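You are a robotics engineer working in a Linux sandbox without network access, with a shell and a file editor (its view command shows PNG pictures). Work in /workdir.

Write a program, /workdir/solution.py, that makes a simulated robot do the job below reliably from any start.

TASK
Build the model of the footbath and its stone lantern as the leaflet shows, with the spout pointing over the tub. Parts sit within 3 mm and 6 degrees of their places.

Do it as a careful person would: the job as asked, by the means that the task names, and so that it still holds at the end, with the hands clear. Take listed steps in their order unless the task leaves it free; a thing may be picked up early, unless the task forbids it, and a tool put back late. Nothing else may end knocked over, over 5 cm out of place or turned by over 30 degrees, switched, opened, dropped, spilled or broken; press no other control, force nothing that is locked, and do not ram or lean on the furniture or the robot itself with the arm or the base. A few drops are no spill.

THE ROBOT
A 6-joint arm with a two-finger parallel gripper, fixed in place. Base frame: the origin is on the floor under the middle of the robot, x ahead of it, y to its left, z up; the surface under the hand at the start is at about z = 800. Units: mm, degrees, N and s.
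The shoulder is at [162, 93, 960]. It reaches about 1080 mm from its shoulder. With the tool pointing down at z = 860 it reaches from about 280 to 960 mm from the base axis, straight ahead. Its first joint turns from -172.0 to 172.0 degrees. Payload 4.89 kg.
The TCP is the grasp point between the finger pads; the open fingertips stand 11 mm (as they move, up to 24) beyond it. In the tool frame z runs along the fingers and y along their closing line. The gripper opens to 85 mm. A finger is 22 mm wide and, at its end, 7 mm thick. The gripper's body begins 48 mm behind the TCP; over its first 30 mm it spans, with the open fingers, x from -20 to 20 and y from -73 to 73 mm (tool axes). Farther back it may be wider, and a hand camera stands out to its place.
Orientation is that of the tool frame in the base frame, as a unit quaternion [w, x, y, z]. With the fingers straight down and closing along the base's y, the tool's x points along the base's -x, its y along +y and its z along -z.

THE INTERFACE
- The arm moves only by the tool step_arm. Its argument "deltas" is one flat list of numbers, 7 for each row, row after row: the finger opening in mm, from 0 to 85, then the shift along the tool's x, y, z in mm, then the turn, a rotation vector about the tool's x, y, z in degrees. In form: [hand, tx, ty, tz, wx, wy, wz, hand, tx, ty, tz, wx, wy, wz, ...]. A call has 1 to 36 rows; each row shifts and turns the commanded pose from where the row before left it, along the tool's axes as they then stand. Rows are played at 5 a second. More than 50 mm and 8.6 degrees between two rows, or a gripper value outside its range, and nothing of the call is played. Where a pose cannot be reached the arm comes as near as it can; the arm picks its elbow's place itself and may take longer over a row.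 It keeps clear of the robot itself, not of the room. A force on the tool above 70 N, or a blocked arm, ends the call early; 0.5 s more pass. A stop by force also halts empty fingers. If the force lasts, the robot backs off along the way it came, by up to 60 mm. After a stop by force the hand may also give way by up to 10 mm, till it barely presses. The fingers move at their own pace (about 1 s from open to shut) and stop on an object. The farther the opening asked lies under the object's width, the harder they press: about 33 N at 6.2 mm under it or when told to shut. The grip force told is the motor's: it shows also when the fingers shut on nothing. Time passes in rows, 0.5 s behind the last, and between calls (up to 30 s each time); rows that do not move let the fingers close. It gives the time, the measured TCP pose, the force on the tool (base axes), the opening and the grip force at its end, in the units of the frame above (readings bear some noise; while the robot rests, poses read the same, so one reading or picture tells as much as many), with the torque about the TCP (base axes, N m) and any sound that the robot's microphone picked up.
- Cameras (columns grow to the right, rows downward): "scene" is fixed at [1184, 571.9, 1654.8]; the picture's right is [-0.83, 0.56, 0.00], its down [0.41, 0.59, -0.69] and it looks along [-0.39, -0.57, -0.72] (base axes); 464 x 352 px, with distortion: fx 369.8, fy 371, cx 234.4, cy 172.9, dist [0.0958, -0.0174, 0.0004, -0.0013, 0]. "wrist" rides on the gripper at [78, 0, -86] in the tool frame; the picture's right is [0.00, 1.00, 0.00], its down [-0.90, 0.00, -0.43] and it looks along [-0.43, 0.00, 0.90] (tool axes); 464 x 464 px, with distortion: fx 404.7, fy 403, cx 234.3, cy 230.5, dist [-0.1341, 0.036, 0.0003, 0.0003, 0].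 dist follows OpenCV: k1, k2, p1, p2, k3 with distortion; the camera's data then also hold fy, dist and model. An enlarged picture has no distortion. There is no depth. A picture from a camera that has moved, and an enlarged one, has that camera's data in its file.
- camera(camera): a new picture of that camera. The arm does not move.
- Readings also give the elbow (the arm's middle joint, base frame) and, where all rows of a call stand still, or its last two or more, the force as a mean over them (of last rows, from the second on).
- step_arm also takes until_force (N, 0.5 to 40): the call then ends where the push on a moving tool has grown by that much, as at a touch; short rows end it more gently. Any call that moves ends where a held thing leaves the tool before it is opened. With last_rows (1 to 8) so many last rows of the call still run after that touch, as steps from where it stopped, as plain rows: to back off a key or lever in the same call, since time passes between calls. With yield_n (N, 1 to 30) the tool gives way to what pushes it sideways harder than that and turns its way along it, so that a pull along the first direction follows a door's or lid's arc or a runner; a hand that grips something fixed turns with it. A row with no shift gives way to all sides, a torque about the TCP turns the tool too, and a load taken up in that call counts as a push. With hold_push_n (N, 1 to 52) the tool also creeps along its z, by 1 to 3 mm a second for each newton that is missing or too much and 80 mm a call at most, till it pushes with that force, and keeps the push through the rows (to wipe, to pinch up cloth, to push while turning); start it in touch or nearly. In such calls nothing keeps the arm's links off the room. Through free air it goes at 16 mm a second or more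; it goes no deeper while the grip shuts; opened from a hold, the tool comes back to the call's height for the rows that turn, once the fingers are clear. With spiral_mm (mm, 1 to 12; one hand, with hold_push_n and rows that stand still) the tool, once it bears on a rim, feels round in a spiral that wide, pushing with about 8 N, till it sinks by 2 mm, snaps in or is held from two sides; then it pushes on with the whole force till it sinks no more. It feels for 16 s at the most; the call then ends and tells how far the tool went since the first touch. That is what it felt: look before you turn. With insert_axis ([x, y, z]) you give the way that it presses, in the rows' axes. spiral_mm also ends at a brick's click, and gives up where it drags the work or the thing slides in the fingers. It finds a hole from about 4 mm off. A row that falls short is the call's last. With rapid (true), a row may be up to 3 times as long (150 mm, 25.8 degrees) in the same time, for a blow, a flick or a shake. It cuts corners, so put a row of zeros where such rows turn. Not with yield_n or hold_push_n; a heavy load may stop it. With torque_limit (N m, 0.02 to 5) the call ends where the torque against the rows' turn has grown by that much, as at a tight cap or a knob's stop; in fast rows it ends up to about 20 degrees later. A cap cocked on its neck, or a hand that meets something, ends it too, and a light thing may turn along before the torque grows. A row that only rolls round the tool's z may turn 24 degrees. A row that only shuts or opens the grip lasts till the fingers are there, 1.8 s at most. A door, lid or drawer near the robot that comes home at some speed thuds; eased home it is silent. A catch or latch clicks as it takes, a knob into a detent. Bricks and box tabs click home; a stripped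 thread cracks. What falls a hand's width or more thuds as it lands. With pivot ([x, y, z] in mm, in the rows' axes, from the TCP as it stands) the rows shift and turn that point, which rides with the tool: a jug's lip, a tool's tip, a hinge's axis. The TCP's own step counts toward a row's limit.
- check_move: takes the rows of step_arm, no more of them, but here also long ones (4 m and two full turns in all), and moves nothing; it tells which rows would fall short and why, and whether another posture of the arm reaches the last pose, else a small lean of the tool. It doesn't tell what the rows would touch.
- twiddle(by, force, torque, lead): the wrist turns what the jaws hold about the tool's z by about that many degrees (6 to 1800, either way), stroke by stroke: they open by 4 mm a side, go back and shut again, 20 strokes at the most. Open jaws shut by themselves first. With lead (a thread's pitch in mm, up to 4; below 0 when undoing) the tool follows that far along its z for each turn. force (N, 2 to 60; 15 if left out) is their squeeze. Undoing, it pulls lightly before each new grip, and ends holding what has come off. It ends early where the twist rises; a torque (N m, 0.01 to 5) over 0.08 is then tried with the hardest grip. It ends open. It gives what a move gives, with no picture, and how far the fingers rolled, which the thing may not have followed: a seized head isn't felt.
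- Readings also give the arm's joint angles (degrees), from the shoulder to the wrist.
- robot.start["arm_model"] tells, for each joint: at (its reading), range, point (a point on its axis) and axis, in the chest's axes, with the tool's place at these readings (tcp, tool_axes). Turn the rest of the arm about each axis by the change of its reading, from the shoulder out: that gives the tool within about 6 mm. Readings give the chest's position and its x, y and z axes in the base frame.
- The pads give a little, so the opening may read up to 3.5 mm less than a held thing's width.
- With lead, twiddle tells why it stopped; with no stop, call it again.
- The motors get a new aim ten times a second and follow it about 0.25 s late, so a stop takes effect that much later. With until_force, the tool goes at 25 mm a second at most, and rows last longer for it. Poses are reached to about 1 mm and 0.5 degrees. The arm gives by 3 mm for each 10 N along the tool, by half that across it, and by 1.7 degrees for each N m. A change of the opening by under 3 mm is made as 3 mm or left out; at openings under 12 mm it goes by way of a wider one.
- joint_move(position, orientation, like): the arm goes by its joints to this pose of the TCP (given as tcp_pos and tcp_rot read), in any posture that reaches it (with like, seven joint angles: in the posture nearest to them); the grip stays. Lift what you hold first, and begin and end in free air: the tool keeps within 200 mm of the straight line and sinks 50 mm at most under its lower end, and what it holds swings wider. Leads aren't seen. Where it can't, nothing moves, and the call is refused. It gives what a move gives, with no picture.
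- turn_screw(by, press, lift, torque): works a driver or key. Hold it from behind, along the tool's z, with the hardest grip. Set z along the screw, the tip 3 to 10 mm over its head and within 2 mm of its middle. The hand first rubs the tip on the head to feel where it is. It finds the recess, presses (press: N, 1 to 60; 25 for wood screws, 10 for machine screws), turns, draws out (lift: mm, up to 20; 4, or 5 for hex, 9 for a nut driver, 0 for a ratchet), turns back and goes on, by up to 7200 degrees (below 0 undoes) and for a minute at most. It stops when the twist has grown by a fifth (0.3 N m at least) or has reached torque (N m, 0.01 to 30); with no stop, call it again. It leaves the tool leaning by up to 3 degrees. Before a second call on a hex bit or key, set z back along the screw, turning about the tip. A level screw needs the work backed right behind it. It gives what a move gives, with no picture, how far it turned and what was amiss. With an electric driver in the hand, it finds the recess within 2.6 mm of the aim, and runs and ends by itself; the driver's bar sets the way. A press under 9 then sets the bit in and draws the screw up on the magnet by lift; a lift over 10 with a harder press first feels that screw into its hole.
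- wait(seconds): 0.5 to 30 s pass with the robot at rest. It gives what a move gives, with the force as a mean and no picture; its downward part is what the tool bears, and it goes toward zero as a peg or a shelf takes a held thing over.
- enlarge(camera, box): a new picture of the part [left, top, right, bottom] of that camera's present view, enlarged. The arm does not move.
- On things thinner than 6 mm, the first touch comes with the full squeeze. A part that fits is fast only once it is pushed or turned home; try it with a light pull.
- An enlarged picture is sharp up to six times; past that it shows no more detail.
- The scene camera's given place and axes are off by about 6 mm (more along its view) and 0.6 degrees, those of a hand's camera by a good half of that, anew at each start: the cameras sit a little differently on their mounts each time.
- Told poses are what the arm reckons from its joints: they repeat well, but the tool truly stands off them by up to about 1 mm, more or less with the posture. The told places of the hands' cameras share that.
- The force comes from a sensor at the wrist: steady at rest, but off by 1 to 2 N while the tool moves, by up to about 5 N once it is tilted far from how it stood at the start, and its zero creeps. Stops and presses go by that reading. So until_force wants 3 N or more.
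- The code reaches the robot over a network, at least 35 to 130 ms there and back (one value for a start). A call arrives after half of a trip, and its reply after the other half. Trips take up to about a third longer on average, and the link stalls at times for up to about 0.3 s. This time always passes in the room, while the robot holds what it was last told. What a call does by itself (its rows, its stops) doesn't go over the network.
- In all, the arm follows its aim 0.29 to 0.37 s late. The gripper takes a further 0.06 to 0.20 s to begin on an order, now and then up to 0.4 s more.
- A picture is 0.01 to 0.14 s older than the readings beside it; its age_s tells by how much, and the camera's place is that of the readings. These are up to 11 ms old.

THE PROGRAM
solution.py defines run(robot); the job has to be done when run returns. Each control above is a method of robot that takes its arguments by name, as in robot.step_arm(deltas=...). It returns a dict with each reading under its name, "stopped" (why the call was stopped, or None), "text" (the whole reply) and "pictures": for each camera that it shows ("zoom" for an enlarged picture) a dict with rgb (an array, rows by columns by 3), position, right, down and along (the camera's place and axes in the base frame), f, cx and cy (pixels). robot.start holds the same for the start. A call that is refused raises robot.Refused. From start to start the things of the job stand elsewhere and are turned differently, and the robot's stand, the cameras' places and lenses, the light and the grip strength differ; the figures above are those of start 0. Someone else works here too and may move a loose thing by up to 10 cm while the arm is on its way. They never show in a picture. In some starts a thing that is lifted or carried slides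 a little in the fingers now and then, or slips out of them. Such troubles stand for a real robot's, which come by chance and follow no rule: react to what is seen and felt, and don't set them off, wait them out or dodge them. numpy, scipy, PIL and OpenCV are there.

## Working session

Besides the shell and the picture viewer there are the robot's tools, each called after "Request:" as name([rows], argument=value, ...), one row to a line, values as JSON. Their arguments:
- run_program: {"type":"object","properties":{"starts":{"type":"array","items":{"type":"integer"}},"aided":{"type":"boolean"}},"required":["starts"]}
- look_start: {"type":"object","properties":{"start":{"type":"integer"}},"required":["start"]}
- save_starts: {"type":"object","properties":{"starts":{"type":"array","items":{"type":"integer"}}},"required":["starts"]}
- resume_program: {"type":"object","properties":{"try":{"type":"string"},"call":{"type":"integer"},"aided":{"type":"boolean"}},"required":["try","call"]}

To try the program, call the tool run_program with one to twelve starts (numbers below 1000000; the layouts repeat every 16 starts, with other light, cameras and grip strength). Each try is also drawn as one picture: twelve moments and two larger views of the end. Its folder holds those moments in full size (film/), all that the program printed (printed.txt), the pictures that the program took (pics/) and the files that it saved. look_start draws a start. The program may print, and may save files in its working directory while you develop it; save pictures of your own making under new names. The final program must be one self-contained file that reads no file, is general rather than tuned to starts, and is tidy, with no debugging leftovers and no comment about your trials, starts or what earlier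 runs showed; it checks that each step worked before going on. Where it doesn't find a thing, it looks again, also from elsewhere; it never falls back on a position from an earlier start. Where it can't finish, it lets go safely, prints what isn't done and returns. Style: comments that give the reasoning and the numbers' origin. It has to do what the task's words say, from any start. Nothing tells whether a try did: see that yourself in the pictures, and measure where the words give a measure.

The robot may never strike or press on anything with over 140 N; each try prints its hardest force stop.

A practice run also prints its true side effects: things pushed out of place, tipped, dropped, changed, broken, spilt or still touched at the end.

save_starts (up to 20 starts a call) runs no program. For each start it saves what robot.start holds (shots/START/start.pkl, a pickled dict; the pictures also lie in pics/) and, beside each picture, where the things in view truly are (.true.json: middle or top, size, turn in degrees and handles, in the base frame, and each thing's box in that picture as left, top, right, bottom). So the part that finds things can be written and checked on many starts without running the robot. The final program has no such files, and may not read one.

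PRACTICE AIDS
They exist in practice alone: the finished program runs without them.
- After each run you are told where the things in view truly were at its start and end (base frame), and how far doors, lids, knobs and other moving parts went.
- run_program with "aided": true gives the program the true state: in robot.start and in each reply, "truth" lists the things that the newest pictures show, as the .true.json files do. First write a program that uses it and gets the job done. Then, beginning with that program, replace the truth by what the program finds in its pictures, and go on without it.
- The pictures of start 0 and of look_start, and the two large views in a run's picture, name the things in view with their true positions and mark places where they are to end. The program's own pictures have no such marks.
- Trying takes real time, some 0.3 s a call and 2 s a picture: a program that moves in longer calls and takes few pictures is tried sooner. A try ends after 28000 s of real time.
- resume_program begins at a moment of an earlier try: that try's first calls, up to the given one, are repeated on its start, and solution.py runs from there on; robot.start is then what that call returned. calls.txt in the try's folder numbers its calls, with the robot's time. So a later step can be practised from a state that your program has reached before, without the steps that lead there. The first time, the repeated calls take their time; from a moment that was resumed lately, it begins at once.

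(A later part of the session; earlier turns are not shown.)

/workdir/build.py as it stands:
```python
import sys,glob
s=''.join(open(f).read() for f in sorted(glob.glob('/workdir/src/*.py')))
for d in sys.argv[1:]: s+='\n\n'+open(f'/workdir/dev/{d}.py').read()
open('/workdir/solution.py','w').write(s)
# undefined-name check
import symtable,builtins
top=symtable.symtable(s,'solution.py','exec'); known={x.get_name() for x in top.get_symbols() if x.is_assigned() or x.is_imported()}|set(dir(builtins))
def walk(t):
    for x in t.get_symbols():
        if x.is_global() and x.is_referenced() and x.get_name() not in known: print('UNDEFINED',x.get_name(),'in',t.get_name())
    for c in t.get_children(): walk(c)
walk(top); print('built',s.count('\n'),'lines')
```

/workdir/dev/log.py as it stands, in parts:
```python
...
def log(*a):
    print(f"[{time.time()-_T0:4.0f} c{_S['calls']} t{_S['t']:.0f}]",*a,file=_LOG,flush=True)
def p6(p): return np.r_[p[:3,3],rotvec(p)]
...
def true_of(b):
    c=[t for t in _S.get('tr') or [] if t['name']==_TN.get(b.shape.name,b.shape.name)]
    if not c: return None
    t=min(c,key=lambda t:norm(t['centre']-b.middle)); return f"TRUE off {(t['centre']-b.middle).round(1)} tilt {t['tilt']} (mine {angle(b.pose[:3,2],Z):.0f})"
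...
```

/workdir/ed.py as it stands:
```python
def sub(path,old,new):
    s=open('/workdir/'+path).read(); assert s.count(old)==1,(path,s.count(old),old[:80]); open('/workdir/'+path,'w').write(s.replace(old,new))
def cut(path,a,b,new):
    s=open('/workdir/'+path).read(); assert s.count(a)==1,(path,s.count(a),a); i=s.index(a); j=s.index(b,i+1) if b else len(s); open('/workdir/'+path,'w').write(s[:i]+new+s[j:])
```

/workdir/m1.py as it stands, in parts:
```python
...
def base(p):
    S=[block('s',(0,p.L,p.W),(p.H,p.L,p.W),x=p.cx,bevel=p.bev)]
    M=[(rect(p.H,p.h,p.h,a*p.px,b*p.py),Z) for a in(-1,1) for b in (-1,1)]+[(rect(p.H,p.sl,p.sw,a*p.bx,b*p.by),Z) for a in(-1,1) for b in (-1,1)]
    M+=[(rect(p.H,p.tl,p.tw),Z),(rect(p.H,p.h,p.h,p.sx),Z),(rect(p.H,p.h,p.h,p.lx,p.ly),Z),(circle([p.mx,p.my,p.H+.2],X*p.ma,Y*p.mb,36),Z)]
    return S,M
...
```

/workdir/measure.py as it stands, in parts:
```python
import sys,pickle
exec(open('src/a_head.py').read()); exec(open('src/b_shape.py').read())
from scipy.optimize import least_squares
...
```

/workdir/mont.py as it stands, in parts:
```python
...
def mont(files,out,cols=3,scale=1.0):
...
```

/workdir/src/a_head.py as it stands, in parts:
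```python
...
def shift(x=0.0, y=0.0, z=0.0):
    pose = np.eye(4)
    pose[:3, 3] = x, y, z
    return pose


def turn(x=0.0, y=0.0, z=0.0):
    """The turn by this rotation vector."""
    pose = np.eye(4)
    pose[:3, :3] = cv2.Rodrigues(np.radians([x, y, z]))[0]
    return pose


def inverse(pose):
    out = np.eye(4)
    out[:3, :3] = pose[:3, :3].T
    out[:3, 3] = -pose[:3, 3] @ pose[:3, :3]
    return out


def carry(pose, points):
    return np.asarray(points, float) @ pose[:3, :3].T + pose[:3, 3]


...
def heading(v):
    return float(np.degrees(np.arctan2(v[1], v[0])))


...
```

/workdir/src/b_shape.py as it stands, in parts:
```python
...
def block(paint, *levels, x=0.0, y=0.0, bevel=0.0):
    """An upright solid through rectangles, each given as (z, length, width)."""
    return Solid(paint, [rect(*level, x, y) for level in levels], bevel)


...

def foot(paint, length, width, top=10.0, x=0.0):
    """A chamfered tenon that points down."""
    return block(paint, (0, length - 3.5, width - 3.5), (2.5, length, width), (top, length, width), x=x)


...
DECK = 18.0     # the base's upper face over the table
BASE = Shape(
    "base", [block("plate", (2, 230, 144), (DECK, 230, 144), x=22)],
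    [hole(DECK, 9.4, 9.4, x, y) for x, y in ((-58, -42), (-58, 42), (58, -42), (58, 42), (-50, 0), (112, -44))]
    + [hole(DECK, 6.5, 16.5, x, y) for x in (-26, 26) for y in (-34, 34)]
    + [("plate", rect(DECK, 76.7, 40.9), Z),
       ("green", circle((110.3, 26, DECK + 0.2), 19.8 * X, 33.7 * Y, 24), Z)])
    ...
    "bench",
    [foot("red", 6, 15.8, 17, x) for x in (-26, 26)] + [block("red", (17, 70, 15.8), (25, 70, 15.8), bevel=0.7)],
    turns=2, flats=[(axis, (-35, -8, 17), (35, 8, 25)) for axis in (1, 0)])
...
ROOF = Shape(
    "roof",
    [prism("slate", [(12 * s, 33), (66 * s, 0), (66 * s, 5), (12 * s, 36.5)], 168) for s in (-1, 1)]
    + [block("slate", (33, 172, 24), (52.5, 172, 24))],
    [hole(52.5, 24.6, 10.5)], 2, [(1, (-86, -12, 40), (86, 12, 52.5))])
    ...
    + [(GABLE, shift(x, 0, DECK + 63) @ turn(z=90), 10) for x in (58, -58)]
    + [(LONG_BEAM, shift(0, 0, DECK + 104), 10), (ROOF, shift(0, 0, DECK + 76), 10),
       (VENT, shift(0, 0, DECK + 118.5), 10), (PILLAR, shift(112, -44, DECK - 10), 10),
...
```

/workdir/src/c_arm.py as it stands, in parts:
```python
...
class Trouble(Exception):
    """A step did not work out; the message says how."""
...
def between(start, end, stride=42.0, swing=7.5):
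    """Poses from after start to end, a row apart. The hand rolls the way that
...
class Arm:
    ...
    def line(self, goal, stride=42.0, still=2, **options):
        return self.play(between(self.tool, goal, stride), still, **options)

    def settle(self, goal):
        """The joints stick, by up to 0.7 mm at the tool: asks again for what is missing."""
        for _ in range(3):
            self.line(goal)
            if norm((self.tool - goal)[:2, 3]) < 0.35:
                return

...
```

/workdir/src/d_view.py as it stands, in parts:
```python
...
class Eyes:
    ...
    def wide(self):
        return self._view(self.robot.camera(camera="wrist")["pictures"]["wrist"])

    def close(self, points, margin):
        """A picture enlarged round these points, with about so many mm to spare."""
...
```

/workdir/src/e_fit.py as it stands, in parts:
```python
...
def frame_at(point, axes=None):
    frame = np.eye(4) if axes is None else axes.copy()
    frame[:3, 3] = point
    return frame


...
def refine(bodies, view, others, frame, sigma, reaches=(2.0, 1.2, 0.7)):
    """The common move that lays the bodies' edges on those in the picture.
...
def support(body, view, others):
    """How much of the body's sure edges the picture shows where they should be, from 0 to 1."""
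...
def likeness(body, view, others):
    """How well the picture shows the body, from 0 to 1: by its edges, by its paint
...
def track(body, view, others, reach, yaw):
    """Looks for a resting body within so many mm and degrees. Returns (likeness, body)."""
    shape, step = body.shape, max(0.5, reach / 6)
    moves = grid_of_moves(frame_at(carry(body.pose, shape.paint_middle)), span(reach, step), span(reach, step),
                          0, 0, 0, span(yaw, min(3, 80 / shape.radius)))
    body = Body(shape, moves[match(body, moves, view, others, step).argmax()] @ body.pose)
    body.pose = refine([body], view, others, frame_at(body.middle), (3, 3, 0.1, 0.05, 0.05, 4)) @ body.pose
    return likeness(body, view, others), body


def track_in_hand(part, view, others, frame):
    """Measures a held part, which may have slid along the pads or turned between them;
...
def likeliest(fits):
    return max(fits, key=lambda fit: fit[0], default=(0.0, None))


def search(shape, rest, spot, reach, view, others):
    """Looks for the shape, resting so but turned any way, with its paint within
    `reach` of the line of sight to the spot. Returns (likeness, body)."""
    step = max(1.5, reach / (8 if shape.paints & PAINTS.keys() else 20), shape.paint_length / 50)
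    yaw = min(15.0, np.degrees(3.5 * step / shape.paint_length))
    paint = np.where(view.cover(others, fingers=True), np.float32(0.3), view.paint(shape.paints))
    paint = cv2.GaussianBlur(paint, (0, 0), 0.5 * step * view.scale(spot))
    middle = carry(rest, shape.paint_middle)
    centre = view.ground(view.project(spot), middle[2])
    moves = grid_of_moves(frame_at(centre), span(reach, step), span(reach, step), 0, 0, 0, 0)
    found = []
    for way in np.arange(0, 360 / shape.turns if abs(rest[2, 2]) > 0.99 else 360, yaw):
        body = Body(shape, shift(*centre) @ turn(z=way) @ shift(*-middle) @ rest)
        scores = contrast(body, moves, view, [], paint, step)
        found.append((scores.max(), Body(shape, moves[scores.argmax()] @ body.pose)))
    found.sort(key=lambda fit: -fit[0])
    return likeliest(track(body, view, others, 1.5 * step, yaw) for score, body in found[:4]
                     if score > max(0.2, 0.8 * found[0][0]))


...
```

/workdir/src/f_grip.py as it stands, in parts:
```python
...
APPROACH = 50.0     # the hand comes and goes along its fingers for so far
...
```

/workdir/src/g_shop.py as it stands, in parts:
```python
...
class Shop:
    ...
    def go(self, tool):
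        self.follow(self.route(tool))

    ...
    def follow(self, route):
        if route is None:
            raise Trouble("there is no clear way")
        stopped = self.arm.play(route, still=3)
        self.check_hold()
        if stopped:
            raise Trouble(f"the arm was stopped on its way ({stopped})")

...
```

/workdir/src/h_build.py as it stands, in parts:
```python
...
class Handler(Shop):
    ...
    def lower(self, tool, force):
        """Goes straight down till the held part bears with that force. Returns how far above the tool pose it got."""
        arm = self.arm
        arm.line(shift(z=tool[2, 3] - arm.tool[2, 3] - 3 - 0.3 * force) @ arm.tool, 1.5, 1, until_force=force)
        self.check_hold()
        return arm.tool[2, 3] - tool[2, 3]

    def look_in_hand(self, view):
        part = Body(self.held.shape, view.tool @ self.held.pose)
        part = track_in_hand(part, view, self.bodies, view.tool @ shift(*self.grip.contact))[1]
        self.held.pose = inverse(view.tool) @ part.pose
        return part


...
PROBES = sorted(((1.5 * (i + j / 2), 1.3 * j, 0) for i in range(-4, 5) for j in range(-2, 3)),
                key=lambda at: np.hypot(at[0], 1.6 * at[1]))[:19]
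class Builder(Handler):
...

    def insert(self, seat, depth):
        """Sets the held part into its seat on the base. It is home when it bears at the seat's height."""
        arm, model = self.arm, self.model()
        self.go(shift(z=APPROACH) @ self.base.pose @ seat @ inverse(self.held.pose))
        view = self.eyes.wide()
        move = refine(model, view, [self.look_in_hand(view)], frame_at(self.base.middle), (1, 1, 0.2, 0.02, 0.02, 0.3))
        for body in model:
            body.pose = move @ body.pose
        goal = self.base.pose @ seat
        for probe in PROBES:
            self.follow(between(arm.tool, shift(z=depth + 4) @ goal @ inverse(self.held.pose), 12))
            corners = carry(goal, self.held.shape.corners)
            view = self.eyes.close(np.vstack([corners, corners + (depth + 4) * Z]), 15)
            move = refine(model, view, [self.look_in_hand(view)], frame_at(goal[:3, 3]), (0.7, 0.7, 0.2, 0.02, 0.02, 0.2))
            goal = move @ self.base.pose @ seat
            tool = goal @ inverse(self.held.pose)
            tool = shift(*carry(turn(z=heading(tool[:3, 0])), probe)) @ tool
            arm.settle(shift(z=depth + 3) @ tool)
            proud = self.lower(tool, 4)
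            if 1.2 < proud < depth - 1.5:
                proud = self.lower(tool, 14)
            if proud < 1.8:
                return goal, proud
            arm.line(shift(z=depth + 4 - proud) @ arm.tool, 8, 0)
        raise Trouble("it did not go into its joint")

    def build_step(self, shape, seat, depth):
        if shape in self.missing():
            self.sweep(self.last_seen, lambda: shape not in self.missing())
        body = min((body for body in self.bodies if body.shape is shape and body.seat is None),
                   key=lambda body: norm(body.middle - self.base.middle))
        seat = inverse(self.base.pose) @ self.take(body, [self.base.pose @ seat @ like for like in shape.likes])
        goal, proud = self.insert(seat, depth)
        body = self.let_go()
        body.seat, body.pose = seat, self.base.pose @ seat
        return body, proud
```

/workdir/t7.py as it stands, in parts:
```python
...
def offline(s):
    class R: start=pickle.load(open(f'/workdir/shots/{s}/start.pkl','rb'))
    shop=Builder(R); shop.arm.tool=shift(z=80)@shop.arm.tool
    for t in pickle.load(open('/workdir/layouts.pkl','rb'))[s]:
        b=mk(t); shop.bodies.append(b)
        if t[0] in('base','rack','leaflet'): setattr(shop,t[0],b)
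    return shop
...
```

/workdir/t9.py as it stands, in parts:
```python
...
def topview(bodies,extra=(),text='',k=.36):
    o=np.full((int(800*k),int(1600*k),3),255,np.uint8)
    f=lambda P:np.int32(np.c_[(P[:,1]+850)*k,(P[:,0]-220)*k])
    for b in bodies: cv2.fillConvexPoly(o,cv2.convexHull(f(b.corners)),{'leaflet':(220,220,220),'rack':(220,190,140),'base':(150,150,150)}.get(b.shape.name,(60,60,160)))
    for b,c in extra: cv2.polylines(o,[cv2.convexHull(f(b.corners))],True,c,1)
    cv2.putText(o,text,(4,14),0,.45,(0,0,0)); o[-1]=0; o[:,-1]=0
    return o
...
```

```bash
cd /workdir && cat dev/log.py dev/try1.py dev/try2.py dev/util.py show.py t7.py t9.py
```

```text
import pickle,time,traceback,json,os
np.set_printoptions(precision=2,suppress=True,linewidth=200)
_LOG=open('log.txt','w'); _T0=time.time(); _S={'n':0,'calls':0,'t':0,'shop':None}
os.makedirs('v',exist_ok=True)
def log(*a):
    print(f"[{time.time()-_T0:4.0f} c{_S['calls']} t{_S['t']:.0f}]",*a,file=_LOG,flush=True)
def p6(p): return np.r_[p[:3,3],rotvec(p)]
def pb(b): return f"{b.shape.name} {b.pose[:3,3]} yaw {heading(b.pose[:3,0]):.1f} up {b.pose[2,:3]}" if b else None
class Rec:
    def __init__(s,r): s.r=r; s.start=r.start; s.Refused=r.Refused; s.last=r.start
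    def __getattr__(s,n):
        f=getattr(s.r,n)
        def g(**k):
            out=f(**k); _S['calls']+=1; _S['t']=out.get('time_s',_S['t']); s.last=out
            if out.get('truth'): _S['truth']=out['truth']
            if n not in('camera','enlarge'):
                opt={a:b for a,b in k.items() if a!='deltas'}
                if opt or out['stopped']: log('   ',n,len(k.get('deltas',[]))//7,opt,'->',(out['stopped'] or '-').split(';')[0][:90],'tcp',np.array(out['tcp_pos']),'F',np.array(out.get('mean force',out['ft_force'])),'op',out['opening'],[l for l in out['text'].split('\n') if l.split(':')[0] not in out and l.strip()])
            return out
        return g
def wrap(owner,name,after):
    f=getattr(owner,name) if owner else globals()[name]
    def g(*a,**k):
        t=time.time(); r=f(*a,**k); after(r,time.time()-t,*a,**k); return r
    setattr(owner,name,g) if owner else globals().__setitem__(name,g)
def _v(r,dt,eyes,picture):
    _S['n']+=1; r.n=_S['n']; sh=_S['shop']
    _S['tr']=_S.get('truth'); p=dict(picture); p['rgb']=cv2.imencode('.png',picture['rgb'])[1]
    pickle.dump((p,eyes.mount,eyes.correction,eyes.arm.opening,eyes.tint,[(b.shape.name,b.pose,b.seat) for b in sh.bodies],sh.held and (sh.held.shape.name,sh.held.pose),_S.pop('truth',None)),open(f'v/{r.n}.pkl','wb'))
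wrap(Eyes,'_view',_v)
wrap(Shop,'__init__',lambda r,dt,s,robot:_S.__setitem__('shop',s))
wrap(None,'search',lambda r,dt,shape,rest,spot,reach,view,others:log(f'  search v{view.n}',shape.name,spot[:2].round(),round(reach),f'-> {r[0]:.2f}',pb(r[1]) if r[0]>.3 else '',f'{dt:.1f}s'))
wrap(Shop,'face',lambda r,dt,s,point,distance,cost=None:log('face',point.round(),distance,r,f'roll {s.arm.roll} {dt:.1f}s missing {len(s.missing())}'))
wrap(Shop,'calibrate',lambda r,dt,s:log('calib',p6(s.eyes.correction),pb(s.base)))
wrap(Shop,'find_leaflet',lambda r,dt,s:log('leaflet',p6(inverse(s.base.pose)@s.leaflet.pose)))
def dump(shop,name):
    pickle.dump((shop.eyes.lens,shop.eyes.mount,shop.eyes.correction,shop.eyes.tint,[(b.shape.name,b.pose,b.seat) for b in shop.bodies],shop.arm.tool,_S['calls']),open(name,'wb'))
def restore(robot,path,cls=None):
    lens,mount,corr,tint,bodies,tool,calls=pickle.load(open('/workdir/runs/'+path,'rb'))
    SH={s.name:s for s in KIT+[BASE,RACK,LEAFLET]}; _S['calls']=calls
    st=dict(robot.wait(seconds=0.5)); st['pictures']={'wrist':lens,'scene':lens}; robot.start=st
    shop=(cls or Shop)(robot); e=shop.eyes; e.mount,e.correction,e.tint=mount,corr,tint; shop.arm.asked=min(85,shop.arm.opening)
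    for n,p,seat in bodies:
        b=Body(SH[n],p); b.seat=seat; shop.bodies.append(b)
        if n in('base','rack','leaflet'): setattr(shop,n,b)
    shop.centre=shop.base.middle*(1,1,0)+TABLE*Z
    return shop
def _ref(r,dt,bodies,view,others,frame,sigma,*a,**k):
    if _S['shop'].held: log(f'  refine v{view.n}',bodies[0].shape.name,p6(inverse(frame)@r@frame),'sup %.2f'%support(Body(bodies[0].shape,r@bodies[0].pose),view,others+bodies[1:]),f'{dt:.1f}s')
wrap(None,'refine',_ref)
wrap(Handler,'plan',lambda r,dt,s,body,poses,*a:log('plan',pb(body),r and (f'w {r[0].width} at {r[0].pose[:3,3]} dir {r[0].pose[:3,2]} cost {r[0].cost:.2f} rolls',[round(posture(p@r[0].pose)[0]) for p in (body.pose,r[1])]),f'{dt:.1f}s'))
def _tr(r,dt,body,view,others,reach,yaw):
    if view.n==_S['n'] and body in _S['shop'].bodies: log(f'  track v{view.n} {r[0]:.2f}',pb(r[1]),'moved',r[1].middle-body.middle)
wrap(None,'track',_tr)
wrap(Handler,'take',lambda r,dt,s,body,poses:log('took; opening',s.arm.opening,'held vs grip',p6(s.held.pose@s.grip.pose)))
wrap(Handler,'lower',lambda r,dt,s,tool,force:log(f'  lower {force}: proud {r:.1f} off',(s.arm.tool-tool)[:2,3]))
_TN={'tub':'model tub','bench':'model bench','post':'model post','spout':'bamboo spout','gable':'white gable','roof':'model roof','light box':'stone light box'}
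def true_of(b):
    c=[t for t in _S.get('tr') or [] if t['name']==_TN.get(b.shape.name,b.shape.name)]
    if not c: return None
    t=min(c,key=lambda t:norm(t['centre']-b.middle)); return f"TRUE off {(t['centre']-b.middle).round(1)} tilt {t['tilt']} (mine {angle(b.pose[:3,2],Z):.0f})"
wrap(Handler,'look_in_hand',lambda r,dt,s,view:log(f'  inhand v{view.n}',true_of(r)))
def run(robot):
    robot=Rec(robot); shop=Builder(robot); out=[]
    try:
        shop.survey(); dump(shop,'state0.pkl')
        for k,(shape,seat,depth) in enumerate(STEPS):
            log('STEP',k,shape.name)
            for a in range(3):
                try: body,proud=shop.build_step(shape,seat,depth); break
                except Trouble as e:
                    print(k,shape.name,e,'call',_S['calls']); log('TROUBLE',e); dump(shop,f'trouble{k}.pkl')
                    if shop.held or a==2: shop.eyes.wide(); robot.camera(camera='scene'); log(_S.get('truth')); return
            v=shop.eyes.wide(); out.append(round(float(proud),1)); log('DONE sup %.2f'%support(body,v,without(shop.bodies,body)),'v',v.n,true_of(body)); dump(shop,f'state{k+1}.pkl')
    except Exception: print(traceback.format_exc()[-500:])
    finally: print(out)
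def run(robot):
    robot=Rec(robot); shop=restore(robot,'015_start1/state13.pkl',Builder)
    try:
        for k,(shape,seat,depth) in list(enumerate(STEPS))[13:]:
            log('STEP',k,shape.name)
            body,proud=shop.build_step(shape,seat,depth)
            v=shop.eyes.wide(); print(k,shape.name,'proud %.1f'%proud,'sup %.2f'%support(body,v,without(shop.bodies,body)),'v',v.n); dump(shop,f'state{k+1}.pkl')
            if proud>4 and shape is not ROOF: break
    except Exception: print(traceback.format_exc()[-300:])
import glob,pickle,json,time,sys
for _f in sorted(glob.glob('/workdir/src/*.py')): exec(compile(open(_f).read(),_f,'exec'))
sys.path.insert(0,'/workdir')
from mont import mont
NAMES={'model tub':TUB,'model bench':BENCH,'model post':POST,'bamboo spout':SPOUT,'short beam':SHORT_BEAM,'long beam':LONG_BEAM,'white gable':GABLE,'model roof':ROOF,'steam vent':VENT,'stone pillar':PILLAR,'stone light box':LIGHT_BOX,'stone hat':HAT}
SHAPES={s.name:s for s in KIT+[BASE,RACK,LEAFLET]}
def truebody(t):
    s=NAMES[t['name']]; return Body(s,shift(*t['centre'][:2],t['foot_top_z'][0])@turn(z=t['yaw'])@shift(-s.middle[0],0,0))
def truth(s): return [truebody(t) for t in json.load(open(f'/workdir/shots/{s%16}/pics/000_scene.true.json'))['things']]
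def overlay(view,bodies,others=(),k=2,text=None):
    o=cv2.resize(np.clip(view.rgb*(125/np.median(view.rgb)).clip(1,1.8),0,255).astype(np.uint8),None,fx=k,fy=k,interpolation=cv2.INTER_CUBIC)
    for b in bodies:
        p,a,sure=view.outline(b,[x for x in list(bodies)+list(others) if x is not b])
        for q,s in zip(view.project(p),sure): cv2.circle(o,tuple(np.round(q*k+(k-1)/2).astype(int)),k,(0,255,0) if s else (255,0,255),-1)
    if text: cv2.putText(o,text,(4,16*k),0,0.55*k,(255,255,0),k)
    return o
np.set_printoptions(precision=2,suppress=True,linewidth=200)
def mk(t):
    b=Body(SHAPES[t[0]],t[1]); b.seat=t[2] if len(t)>2 else None; return b
def rundir(r): return sorted(glob.glob(f'/workdir/runs/{r}*'))[-1] if not glob.glob(f'/workdir/runs/{r}') else f'/workdir/runs/{r}'
def load(r,n):
    p,mount,corr,op,tint,bodies,held,tr=pickle.load(open(f'{rundir(r)}/v/{n}.pkl','rb'))
    p['rgb']=cv2.imdecode(p['rgb'],1); v=View(p,mount,corr,op,tint); v.n=n; v.truth=tr; v.opening=op
    v.bodies=[mk(t) for t in bodies]; v.held=held and Body(SHAPES[held[0]],v.tool@held[1]); return v
def p6(p): return np.r_[p[:3,3],rotvec(p)]
def paintmap(v): 
    m=(np.dstack([v.paint(['brown','red']),v.paint(['white','green','yellow']),v.paint(['slate','stone','water'])])*255).astype(np.uint8)
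    c=v.cover(v.bodies,True); m[c]=m[c]//3+60; return m
# show.py run cols scale n[p|r] ...   (p: paint map, r: raw)
exec(open('/workdir/dev/util.py').read())
ims=[]
for a in sys.argv[4:]:
    run=sys.argv[1]
    if ':' in a: run,a=a.split(':')
    v=load(run,int(a.rstrip('pr')))
    ims.append(paintmap(v) if a[-1]=='p' else overlay(v,[] if a[-1]=='r' else v.bodies+[v.held]*bool(v.held),k=1,text=a))
mont(ims,'/workdir/view/a.png',int(sys.argv[2]),float(sys.argv[3]))
exec(open('dev/util.py').read())
def offline(s):
    class R: start=pickle.load(open(f'/workdir/shots/{s}/start.pkl','rb'))
    shop=Builder(R); shop.arm.tool=shift(z=80)@shop.arm.tool
    for t in pickle.load(open('/workdir/layouts.pkl','rb'))[s]:
        b=mk(t); shop.bodies.append(b)
        if t[0] in('base','rack','leaflet'): setattr(shop,t[0],b)
    return shop
for s in sys.argv[1:]:
  shop=offline(int(s)); out=[]; T=time.time()
  for shape,seat,depth in STEPS:
    body=min((b for b in shop.bodies if b.shape is shape and b.seat is None),key=lambda b:norm(b.middle-shop.base.middle))
    t=time.time(); f=shop.plan(body,[shop.base.pose@seat@l for l in shape.likes]); t1=time.time()
    if f:
        g,goal=f; shop.arm.asked=shop.arm.opening=g.opening; h=body.pose@g.pose@shift(z=-50); r1=shop.route(h); shop.arm.tool=shift(z=50)@body.pose@g.pose
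        shop.bodies.remove(body); shop.held=Body(shape,inverse(g.pose)); r2=shop.route(shift(z=50)@goal@g.pose); shop.held=None; shop.bodies.append(body); shop.arm.tool=goal@g.pose@shift(z=-50); shop.arm.roll=posture(shop.arm.tool)[0]
        lean=angle(g.pose[:3,2],-Z)
        if lean>20 or not r1 or not r2: out.append(f'{shape.name} lean {lean:.0f}'+(' NOROUTE1' if not r1 else '')+(' NOROUTE2' if not r2 else ''))
    else:
        shop.bodies.remove(shop.leaflet); f=shop.plan(body,[shop.base.pose@seat@l for l in shape.likes]); shop.bodies.append(shop.leaflet)
        out.append(f'{shape.name} NOPLAN {body.middle[:2].round()} r{norm((body.middle-SHOULDER)[:2]):.0f} pickable={bool(shop.plan(body,[body.pose]))} w/o leaflet={bool(f)}')
    body.pose=shop.base.pose@seat; body.seat=seat
  print(s,'leaflet',shop.leaflet.corners[[3,7],:2].round().ravel(),'%.0fs'%(time.time()-T)); [print('    ',o) for o in out]
import sys; sys.argv=sys.argv[:1]
exec(open('t7.py').read())
def topview(bodies,extra=(),text='',k=.36):
    o=np.full((int(800*k),int(1600*k),3),255,np.uint8)
    f=lambda P:np.int32(np.c_[(P[:,1]+850)*k,(P[:,0]-220)*k])
    for b in bodies: cv2.fillConvexPoly(o,cv2.convexHull(f(b.corners)),{'leaflet':(220,220,220),'rack':(220,190,140),'base':(150,150,150)}.get(b.shape.name,(60,60,160)))
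    for b,c in extra: cv2.polylines(o,[cv2.convexHull(f(b.corners))],True,c,1)
    cv2.putText(o,text,(4,14),0,.45,(0,0,0)); o[-1]=0; o[:,-1]=0
    return o
if __name__=='__main__':
  ims=[]
  for s in (0,3,4,6,7,8,9,10,11):
    shop=offline(s); home=shop.leaflet.pose; ex=[]; txt=f'{s}: '
    for shape,seat,depth in STEPS:
        body=min((b for b in shop.bodies if b.shape is shape and b.seat is None),key=lambda b:norm(b.middle-shop.base.middle))
        if norm((body.middle-SHOULDER)[:2])>860:
            for d in sorted(span(420,30),key=abs):
                if d and (d>0)!=(body.middle[1]<0): continue
                shop.leaflet.pose=shift(*shop.base.pose[:3,0]*d)@home
                if shop.plan(body,[shop.base.pose@seat@l for l in shape.likes]):
                    if d: ex+=[(Body(LEAFLET,shop.leaflet.pose),(255,0,0)),(Body(shape,body.pose),(255,0,0))]; txt+=f'{shape.name} {d:.0f}; '
                    break
            shop.leaflet.pose=home
        body.pose=shop.base.pose@seat; body.seat=seat
    ims.append(topview(offline(s).bodies,ex,txt))
  mont(ims,'view/a.png',3,1)
```

View /workdir/start0/pics/000_scene.png

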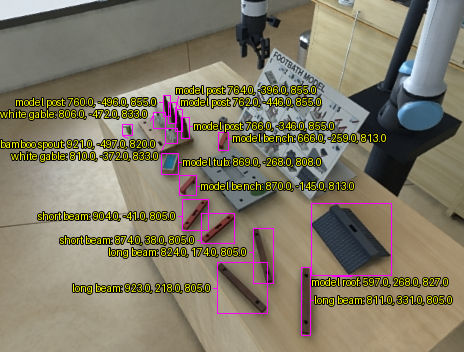

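```bash
cd /workdir && export OMP_NUM_THREADS=1 OPENBLAS_NUM_THREADS=1 && cat > t15.py <<'E'
__name__='x'
exec(open('t9.py').read())
mont([topview(offline(s).bodies,(),str(s),k=.25) for s in range(16)],'view/a.png',4,1)
E
python3 t15.py; ls runs; df -h /workdir | tail -1
```

```text
002_start1
003_start13
004_start2
006_start18
007_start0
007_start13
007_start14
007_start15
007_start3
007_start5
007_start6
007_start8
008_start3
009_start3
010_start3
011_start0
011_start1
011_start4
011_start5
012_start4
013_start10
013_start11
013_start12
013_start13
013_start14
013_start15
013_start2
013_start6
013_start7
013_start8
013_start9
014_start1
014_start12
015_start1
016_start1
017_start1
018_start1
019_start1
020_start12
020_start13
020_start14
020_start17
020_start2
020_start5
/dev/vda        252G  2.7G   79G   4% /
```

View /workdir/view/a.png

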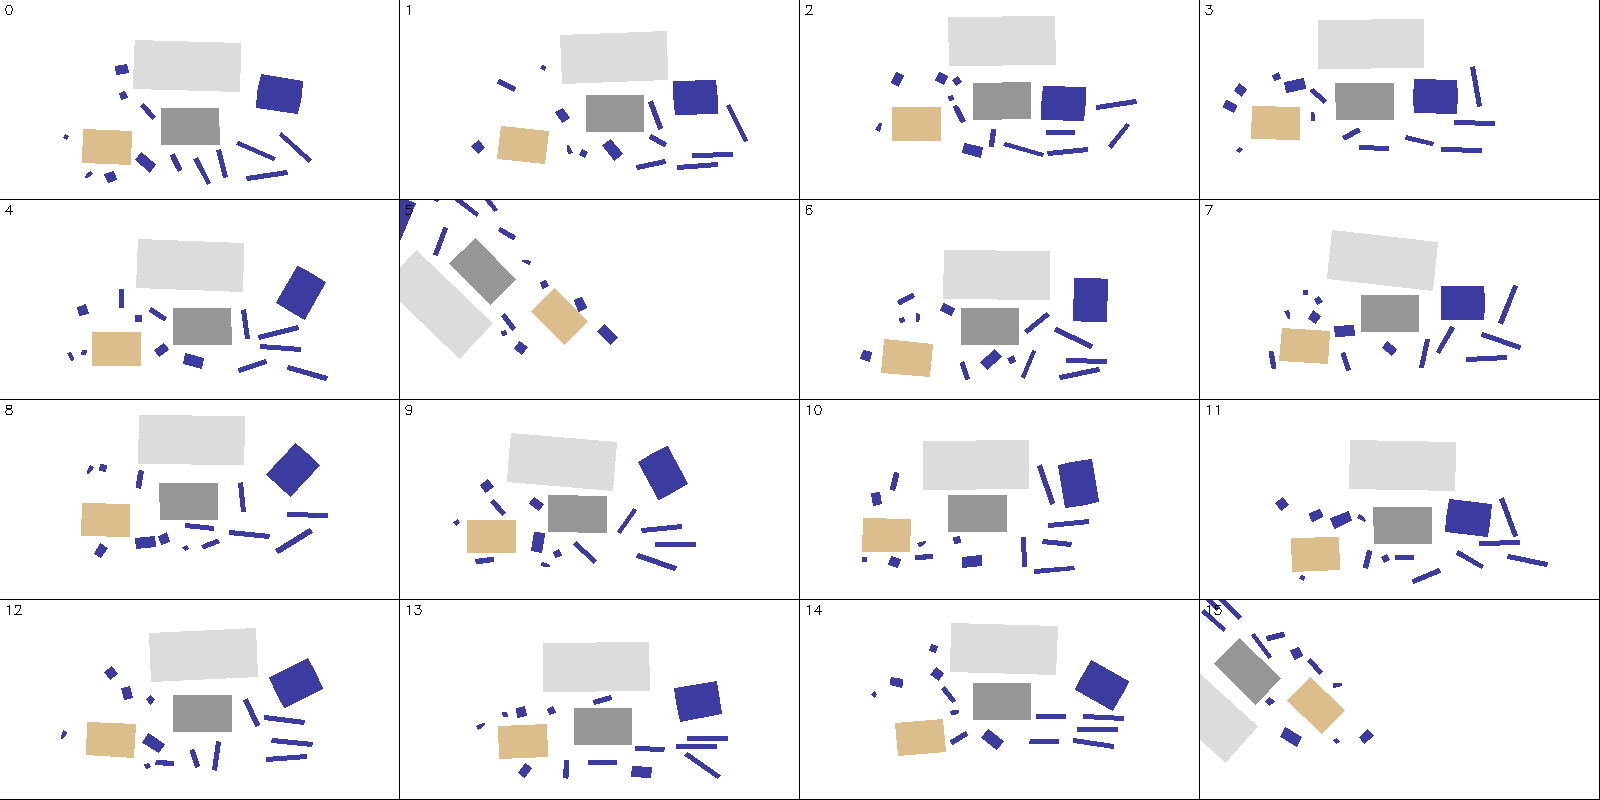

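```bash
cd /workdir && export OMP_NUM_THREADS=1 OPENBLAS_NUM_THREADS=1 && cat > e1.py <<'E'
from ed import *
sub('src/b_shape.py','(ROOF, shift(0, 0, DECK + 76), 10)','(ROOF, shift(0, 0, DECK + 76), 6)')
sub('src/b_shape.py','''def foot(paint, length, width, top=10.0, x=0.0):
    """A chamfered tenon that points down."""
    return block(paint, (0, length - 3.5, width - 3.5),''','''def foot(paint, length, width, top=10.0, x=0.0, taper=3.5):
    """A chamfered tenon that points down."""
    return block(paint, (0, length - taper, width - taper),''')
sub('src/b_shape.py','foot("red", 6, 15.8, 17, x)','foot("red", 6, 15.8, 17, x, 2.6)')
sub('src/e_fit.py','within so many mm and degrees. Returns (likeness, body)."""','within so many mm and degrees. Returns (support, body)."""')
sub('src/e_fit.py','''    return likeness(body, view, others), body


def track_in''','''    return support(body, view, others), body


def track_in''')
sub('src/e_fit.py','''    return likeliest(track(body, view, others, 1.5 * step, yaw) for score, body in found[:4]
                     if score > max(0.2, 0.8 * found[0][0]))''','''    bodies = [track(body, view, others, 1.5 * step, yaw)[1] for score, body in found[:4]
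              if score > max(0.2, 0.8 * found[0][0])]
    return likeliest((likeness(body, view, others), body) for body in bodies)''')
cut('src/h_build.py','    def insert(self','    def build_step','''    def insert(self, seat, depth):
        """Sets the held part into its seat on the base. It is home when it bears at the seat's height."""
        arm, model = self.arm, self.model()
        self.go(shift(z=APPROACH) @ self.base.pose @ seat @ inverse(self.held.pose))
        part = self.look_in_hand(self.eyes.close(carry(arm.tool, self.held.corners), 12))
        move = refine(model, self.eyes.wide(), [part], frame_at(self.base.middle), (1, 1, 0.2, 0.02, 0.02, 0.3))
        for body in model:
            body.pose = move @ body.pose
        goal, rim = self.base.pose @ seat, 0.0
        for probe in PROBES:
            self.follow(between(arm.tool, shift(z=depth + 4) @ goal @ inverse(self.held.pose), 12))
            corners = carry(goal, self.held.shape.corners)
            view = self.eyes.close(np.vstack([corners, corners + (depth + 4) * Z]), 15)
            move = refine(model, view, [self.look_in_hand(view)], frame_at(goal[:3, 3]), (0.7, 0.7, 0.2, 0.02, 0.02, 0.2))
            goal = move @ self.base.pose @ seat
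            tool = goal @ inverse(self.held.pose)
            tool = shift(*carry(turn(z=heading(tool[:3, 0])), probe)) @ tool
            arm.settle(shift(z=depth + 3) @ tool)
            proud = self.lower(tool, 4)
            if 1.2 < proud < depth - 1.5:
                proud = self.lower(tool, 14)
            if proud < max(2.5, rim - depth + 1.5):
                return goal, proud
            rim = max(rim, proud)
            arm.line(shift(z=max(2, depth + 4 - proud)) @ arm.tool, 8, 0)
        raise Trouble("it did not go into its joint")

''')
sub('dev/log.py','''    if _S['shop'].held: log(f'  refine''','''    if _S['shop'].held and bodies[0].shape is BASE: log(f'  refine''')
sub('dev/log.py',"log(f'  inhand v{view.n}',true_of(r))","log(f'  inhand v{view.n}',p6(s.held.pose@s.grip.pose),'sup %.2f'%support(r,view,s.bodies),true_of(r),f'{dt:.1f}s')")
sub('dev/try1.py',"v=shop.eyes.wide(); out","v=shop.eyes.close(body.corners,15); out")
E
python3 e1.py && python3 build.py log try1
```

```text
built 1576 lines
```

Request:
run_program(starts=[12,13,5,1,2], aided=true)

```text
start 12: the program ran to its end; ended at 188 s after 115 calls; force stops 0; side effects: none; picture: runs/021_start12/film.png
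truly, at the start (base frame, mm): model tub middle [793.0, -236.0, 808.0], turned 56.0 degrees; model bench middle [871.0, -191.0, 813.0], turned -93.0 degrees; model bench middle [853.0, -71.0, 813.0], turned 19.0 degrees; model post middle [730.0, -479.0, 855.0], turned 87.0 degrees; model post middle [733.0, -429.0, 855.0], turned 87.0 degrees; model post middle [735.0, -379.0, 855.0], turned 87.0 degrees; model post middle [738.0, -329.0, 855.0], turned 87.0 degrees; bamboo spout middle [760.0, -597.0, 820.0], turned -28.0 degrees; short beam middle [844.0, 15.0, 805.0], turned -8.0 degrees; white gable middle [776.0, -457.0, 833.0], turned 87.0 degrees; short beam middle [671.0, 157.0, 805.0], turned 25.0 degrees; white gable middle [782.0, -357.0, 833.0], turned 87.0 degrees; long beam middle [853.0, 296.0, 805.0], turned -86.0 degrees; long beam middle [700.0, 287.0, 805.0], turned 83.0 degrees; long beam middle [789.0, 318.0, 805.0], turned 84.0 degrees; model roof middle [552.0, 334.0, 827.0], turned 116.0 degrees
truly, at the end (base frame, mm): model tub middle [675.0, -62.0, 820.0], turned 90.0 degrees; model bench middle [749.0, -93.0, 826.0], turned -71.0 degrees; model bench middle [641.0, -62.0, 825.0], turned 90.0 degrees; model post middle [730.0, -479.0, 855.0], turned 87.0 degrees; model post middle [733.0, -429.0, 855.0], turned 87.0 degrees; model post middle [735.0, -379.0, 855.0], turned 87.0 degrees; model post middle [738.0, -329.0, 855.0], turned 87.0 degrees; bamboo spout middle [675.0, -102.0, 828.0], turned 90.0 degrees; short beam middle [844.0, 15.0, 805.0], turned -8.0 degrees; white gable middle [776.0, -457.0, 833.0], turned 87.0 degrees; short beam middle [671.0, 157.0, 805.0], turned 25.0 degrees; white gable middle [782.0, -357.0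, 833.0], turned 87.0 degrees; long beam middle [853.0, 296.0, 805.0], turned -86.0 degrees; long beam middle [700.0, 287.0, 805.0], turned 83.0 degrees; long beam middle [789.0, 318.0, 805.0], turned 84.0 degrees; model roof middle [552.0, 334.0, 827.0], turned 116.0 degrees
3 bench it left the fingers call 113
[0.3, -1.9, -0.1]

start 13: the program ran to its end; ended at 852 s after 552 calls; force stops 0; side effects: none; picture: runs/021_start13/film.png
truly, at the start (base frame, mm): model tub middle [909.0, 115.0, 808.0], turned 86.0 degrees; model bench middle [897.0, -185.0, 813.0], turned -2.0 degrees; model bench middle [620.0, -41.0, 813.0], turned 106.0 degrees; model post middle [744.0, -435.0, 855.0], turned 92.0 degrees; model post middle [742.0, -385.0, 855.0], turned 92.0 degrees; model post middle [740.0, -335.0, 855.0], turned 92.0 degrees; model post middle [738.0, -285.0, 855.0], turned 92.0 degrees; bamboo spout middle [723.0, -524.0, 820.0], turned 120.0 degrees; short beam middle [816.0, 149.0, 805.0], turned 87.0 degrees; white gable middle [788.0, -408.0, 833.0], turned 92.0 degrees; short beam middle [870.0, -40.0, 805.0], turned -88.0 degrees; white gable middle [784.0, -308.0, 833.0], turned 92.0 degrees; long beam middle [772.0, 379.0, 805.0], turned 90.0 degrees; long beam middle [881.0, 360.0, 805.0], turned 55.0 degrees; long beam middle [805.0, 335.0, 805.0], turned 90.0 degrees; model roof middle [625.0, 343.0, 827.0], turned 100.0 degrees
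truly, at the end (base frame, mm): model tub middle [725.0, -62.0, 820.0], turned 90.0 degrees; model bench middle [759.0, -62.0, 825.0], turned 90.0 degrees; model bench middle [692.0, -62.0, 825.0], turned 90.0 degrees; model post middle [768.0, -120.0, 855.0], turned 90.0 degrees; model post middle [768.0, -4.0, 855.0], turned 90.0 degrees; model post middle [684.0, -120.0, 855.0], turned 90.0 degrees; model post middle [684.0, -4.0, 855.0], turned 90.0 degrees; bamboo spout middle [726.0, -102.0, 828.0], turned 90.0 degrees; short beam middle [725.0, -4.0, 885.0], turned 0.0 degrees; white gable middle [726.0, -120.0, 906.0], turned -180.0 degrees; short beam middle [726.0, -120.0, 885.0], turned 180.0 degrees; white gable middle [726.0, -4.0, 906.0], turned 0.0 degrees; long beam middle [768.0, -62.0, 896.0], turned 90.0 degrees; long beam middle [684.0, -62.0, 896.0], turned 90.0 degrees; model roof middle [726.0, -63.0, 920.0], turned 90.0 degrees; steam vent middle [726.0, -62.0, 956.0], turned -90.0 degrees
[-0.1, -0.5, 0.1, 0.2, 0.4, 0.3, -0.0, 0.1, 0.0, 0.5, -0.1, 0.2, 0.2, 0.0, 0.4, -0.4, 0.0, 1.8, 0.7, 0.3]

start 5: the program ran to its end; ended at 825 s after 516 calls; force stops 0; side effects: none; picture: runs/021_start5/film.png
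truly, at the start (base frame, mm): model tub middle [758.0, -20.0, 808.0], turned -136.0 degrees; model bench middle [708.0, -416.0, 813.0], turned 36.0 degrees; model bench middle [355.0, -422.0, 813.0], turned 59.0 degrees; model post middle [770.0, -191.0, 855.0], turned -135.0 degrees; model post middle [735.0, -226.0, 855.0], turned -135.0 degrees; model post middle [700.0, -261.0, 855.0], turned -135.0 degrees; model post middle [664.0, -297.0, 855.0], turned -135.0 degrees; bamboo spout middle [468.0, -347.0, 820.0], turned -104.0 degrees; short beam middle [244.0, -583.0, 805.0], turned -130.0 degrees; white gable middle [721.0, -177.0, 833.0], turned -135.0 degrees; short beam middle [386.0, -689.0, 805.0], turned 160.0 degrees; white gable middle [650.0, -247.0, 833.0], turned -135.0 degrees; long beam middle [198.0, -515.0, 805.0], turned 38.0 degrees; long beam middle [98.0, -690.0, 805.0], turned -132.0 degrees; long beam middle [165.0, -754.0, 805.0], turned -134.0 degrees; model roof middle [284.0, -884.0, 827.0], turned -24.0 degrees
truly, at the end (base frame, mm): model post middle [450.0, -515.0, 855.0], turned -135.0 degrees; model roof middle [520.0, -503.0, 920.0], turned 45.0 degrees; stone pillar middle [410.0, -551.0, 831.0], turned 135.0 degrees; stone hat middle [410.0, -551.0, 879.0], turned -45.0 degrees; model base middle [505.0, -519.0, 809.0], turned -135.0 degrees; leaflet middle [641.0, -701.0, 933.0], turned -134.0 degrees
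[0.2, 1.1, -0.5, 0.7, 0.1, 0.2, -0.3, 0.4, 0.7, 0.6, -0.4, -0.6, 0.5, 0.7, -0.7, 0.0, 1.0, 0.3, 0.6, 0.4]

start 1: the program ran to its end; ended at 226 s after 154 calls; force stops 0; side effects: none; picture: runs/021_start1/film.png
truly, at the start (base frame, mm): model tub middle [819.0, 0.0, 808.0], turned 40.0 degrees; model bench middle [783.0, 181.0, 813.0], turned -119.0 degrees; model bench middle [562.0, -424.0, 813.0], turned 63.0 degrees; model post middle [746.0, -428.0, 855.0], turned 84.0 degrees; model post middle [752.0, -378.0, 855.0], turned 84.0 degrees; model post middle [757.0, -328.0, 855.0], turned 84.0 degrees; model post middle [763.0, -278.0, 855.0], turned 84.0 degrees; bamboo spout middle [816.0, -174.0, 820.0], turned -159.0 degrees; short beam middle [680.0, 171.0, 805.0], turned 20.0 degrees; white gable middle [794.0, -408.0, 833.0], turned 84.0 degrees; short beam middle [877.0, 155.0, 805.0], turned 102.0 degrees; white gable middle [805.0, -308.0, 833.0], turned 84.0 degrees; long beam middle [883.0, 340.0, 805.0], turned 94.0 degrees; long beam middle [840.0, 399.0, 805.0], turned 91.0 degrees; long beam middle [713.0, 498.0, 805.0], turned 27.0 degrees; model roof middle [610.0, 332.0, 827.0], turned 92.0 degrees
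truly, at the end (base frame, mm): model tub middle [675.0, -13.0, 820.0], turned 90.0 degrees; model bench middle [641.0, -12.0, 825.0], turned -90.0 degrees; model bench middle [591.0, -367.0, 808.0], turned 76.0 degrees; model post middle [746.0, -428.0, 855.0], turned 84.0 degrees; model post middle [752.0, -378.0, 855.0], turned 84.0 degrees; model post middle [757.0, -328.0, 855.0], turned 84.0 degrees; model post middle [763.0, -278.0, 855.0], turned 84.0 degrees; bamboo spout middle [675.0, -53.0, 828.0], turned 90.0 degrees; short beam middle [680.0, 171.0, 805.0], turned 20.0 degrees; white gable middle [794.0, -408.0, 833.0], turned 84.0 degrees; short beam middle [877.0, 155.0, 805.0], turned 102.0 degrees; white gable middle [805.0, -308.0, 833.0], turned 84.0 degrees; long beam middle [883.0, 340.0, 805.0], turned 94.0 degrees; long beam middle [840.0, 399.0, 805.0], turned 91.0 degrees; long beam middle [713.0, 498.0, 805.0], turned 27.0 degrees; model roof middle [610.0, 332.0, 827.0], turned 92.0 degrees
3 bench it left the fingers call 152
[0.3, 0.2, 0.1]

start 2: the program ran to its end; ended at 86 s after 37 calls; force stops 0; side effects: none; picture: runs/021_start2/film.png
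truly, at the start (base frame, mm): model tub middle [821.0, -160.0, 808.0], turned 77.0 degrees; model bench middle [675.0, -213.0, 813.0], turned 28.0 degrees; model bench middle [772.0, -80.0, 813.0], turned -7.0 degrees; model post middle [670.0, -460.0, 855.0], turned 90.0 degrees; model post middle [670.0, -410.0, 855.0], turned 90.0 degrees; model post middle [670.0, -360.0, 855.0], turned 90.0 degrees; model post middle [670.0, -310.0, 855.0], turned 90.0 degrees; bamboo spout middle [726.0, -533.0, 820.0], turned 155.0 degrees; short beam middle [763.0, 425.0, 805.0], turned 141.0 degrees; white gable middle [715.0, -435.0, 833.0], turned 90.0 degrees; short beam middle [750.0, 192.0, 805.0], turned 91.0 degrees; white gable middle [715.0, -335.0, 833.0], turned 90.0 degrees; long beam middle [826.0, 221.0, 805.0], turned 95.0 degrees; long beam middle [818.0, 45.0, 805.0], turned 74.0 degrees; long beam middle [639.0, 415.0, 805.0], turned -82.0 degrees; model roof middle [635.0, 204.0, 827.0], turned 88.0 degrees
truly, at the end (base frame, mm): model tub middle [821.0, -160.0, 808.0], turned 77.0 degrees; model bench middle [675.0, -213.0, 813.0], turned 28.0 degrees; model bench middle [772.0, -80.0, 813.0], turned -7.0 degrees; model post middle [670.0, -460.0, 855.0], turned 90.0 degrees; model post middle [670.0, -410.0, 855.0], turned 90.0 degrees; model post middle [670.0, -360.0, 855.0], turned 90.0 degrees; model post middle [670.0, -310.0, 855.0], turned 90.0 degrees; bamboo spout middle [726.0, -533.0, 820.0], turned 155.0 degrees; short beam middle [763.0, 425.0, 805.0], turned 141.0 degrees; white gable middle [715.0, -435.0, 833.0], turned 90.0 degrees; short beam middle [750.0, 192.0, 805.0], turned 91.0 degrees; white gable middle [715.0,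 -335.0, 833.0], turned 90.0 degrees; long beam middle [826.0, 221.0, 805.0], turned 95.0 degrees; long beam middle [818.0, 45.0, 805.0], turned 74.0 degrees; long beam middle [639.0, 415.0, 805.0], turned -82.0 degrees; model roof middle [635.0, 204.0, 827.0], turned 88.0 degrees
Traceback (most recent call last):
  File "solution.py", line 1566, in run
    shop.survey(); dump(shop,'state0.pkl')
    ~~~~~~~~~~~^^
  File "solution.py", line 1338, in survey
    raise Trouble("the base was not found")
<run_path>.Trouble: the base was not found

[]
```

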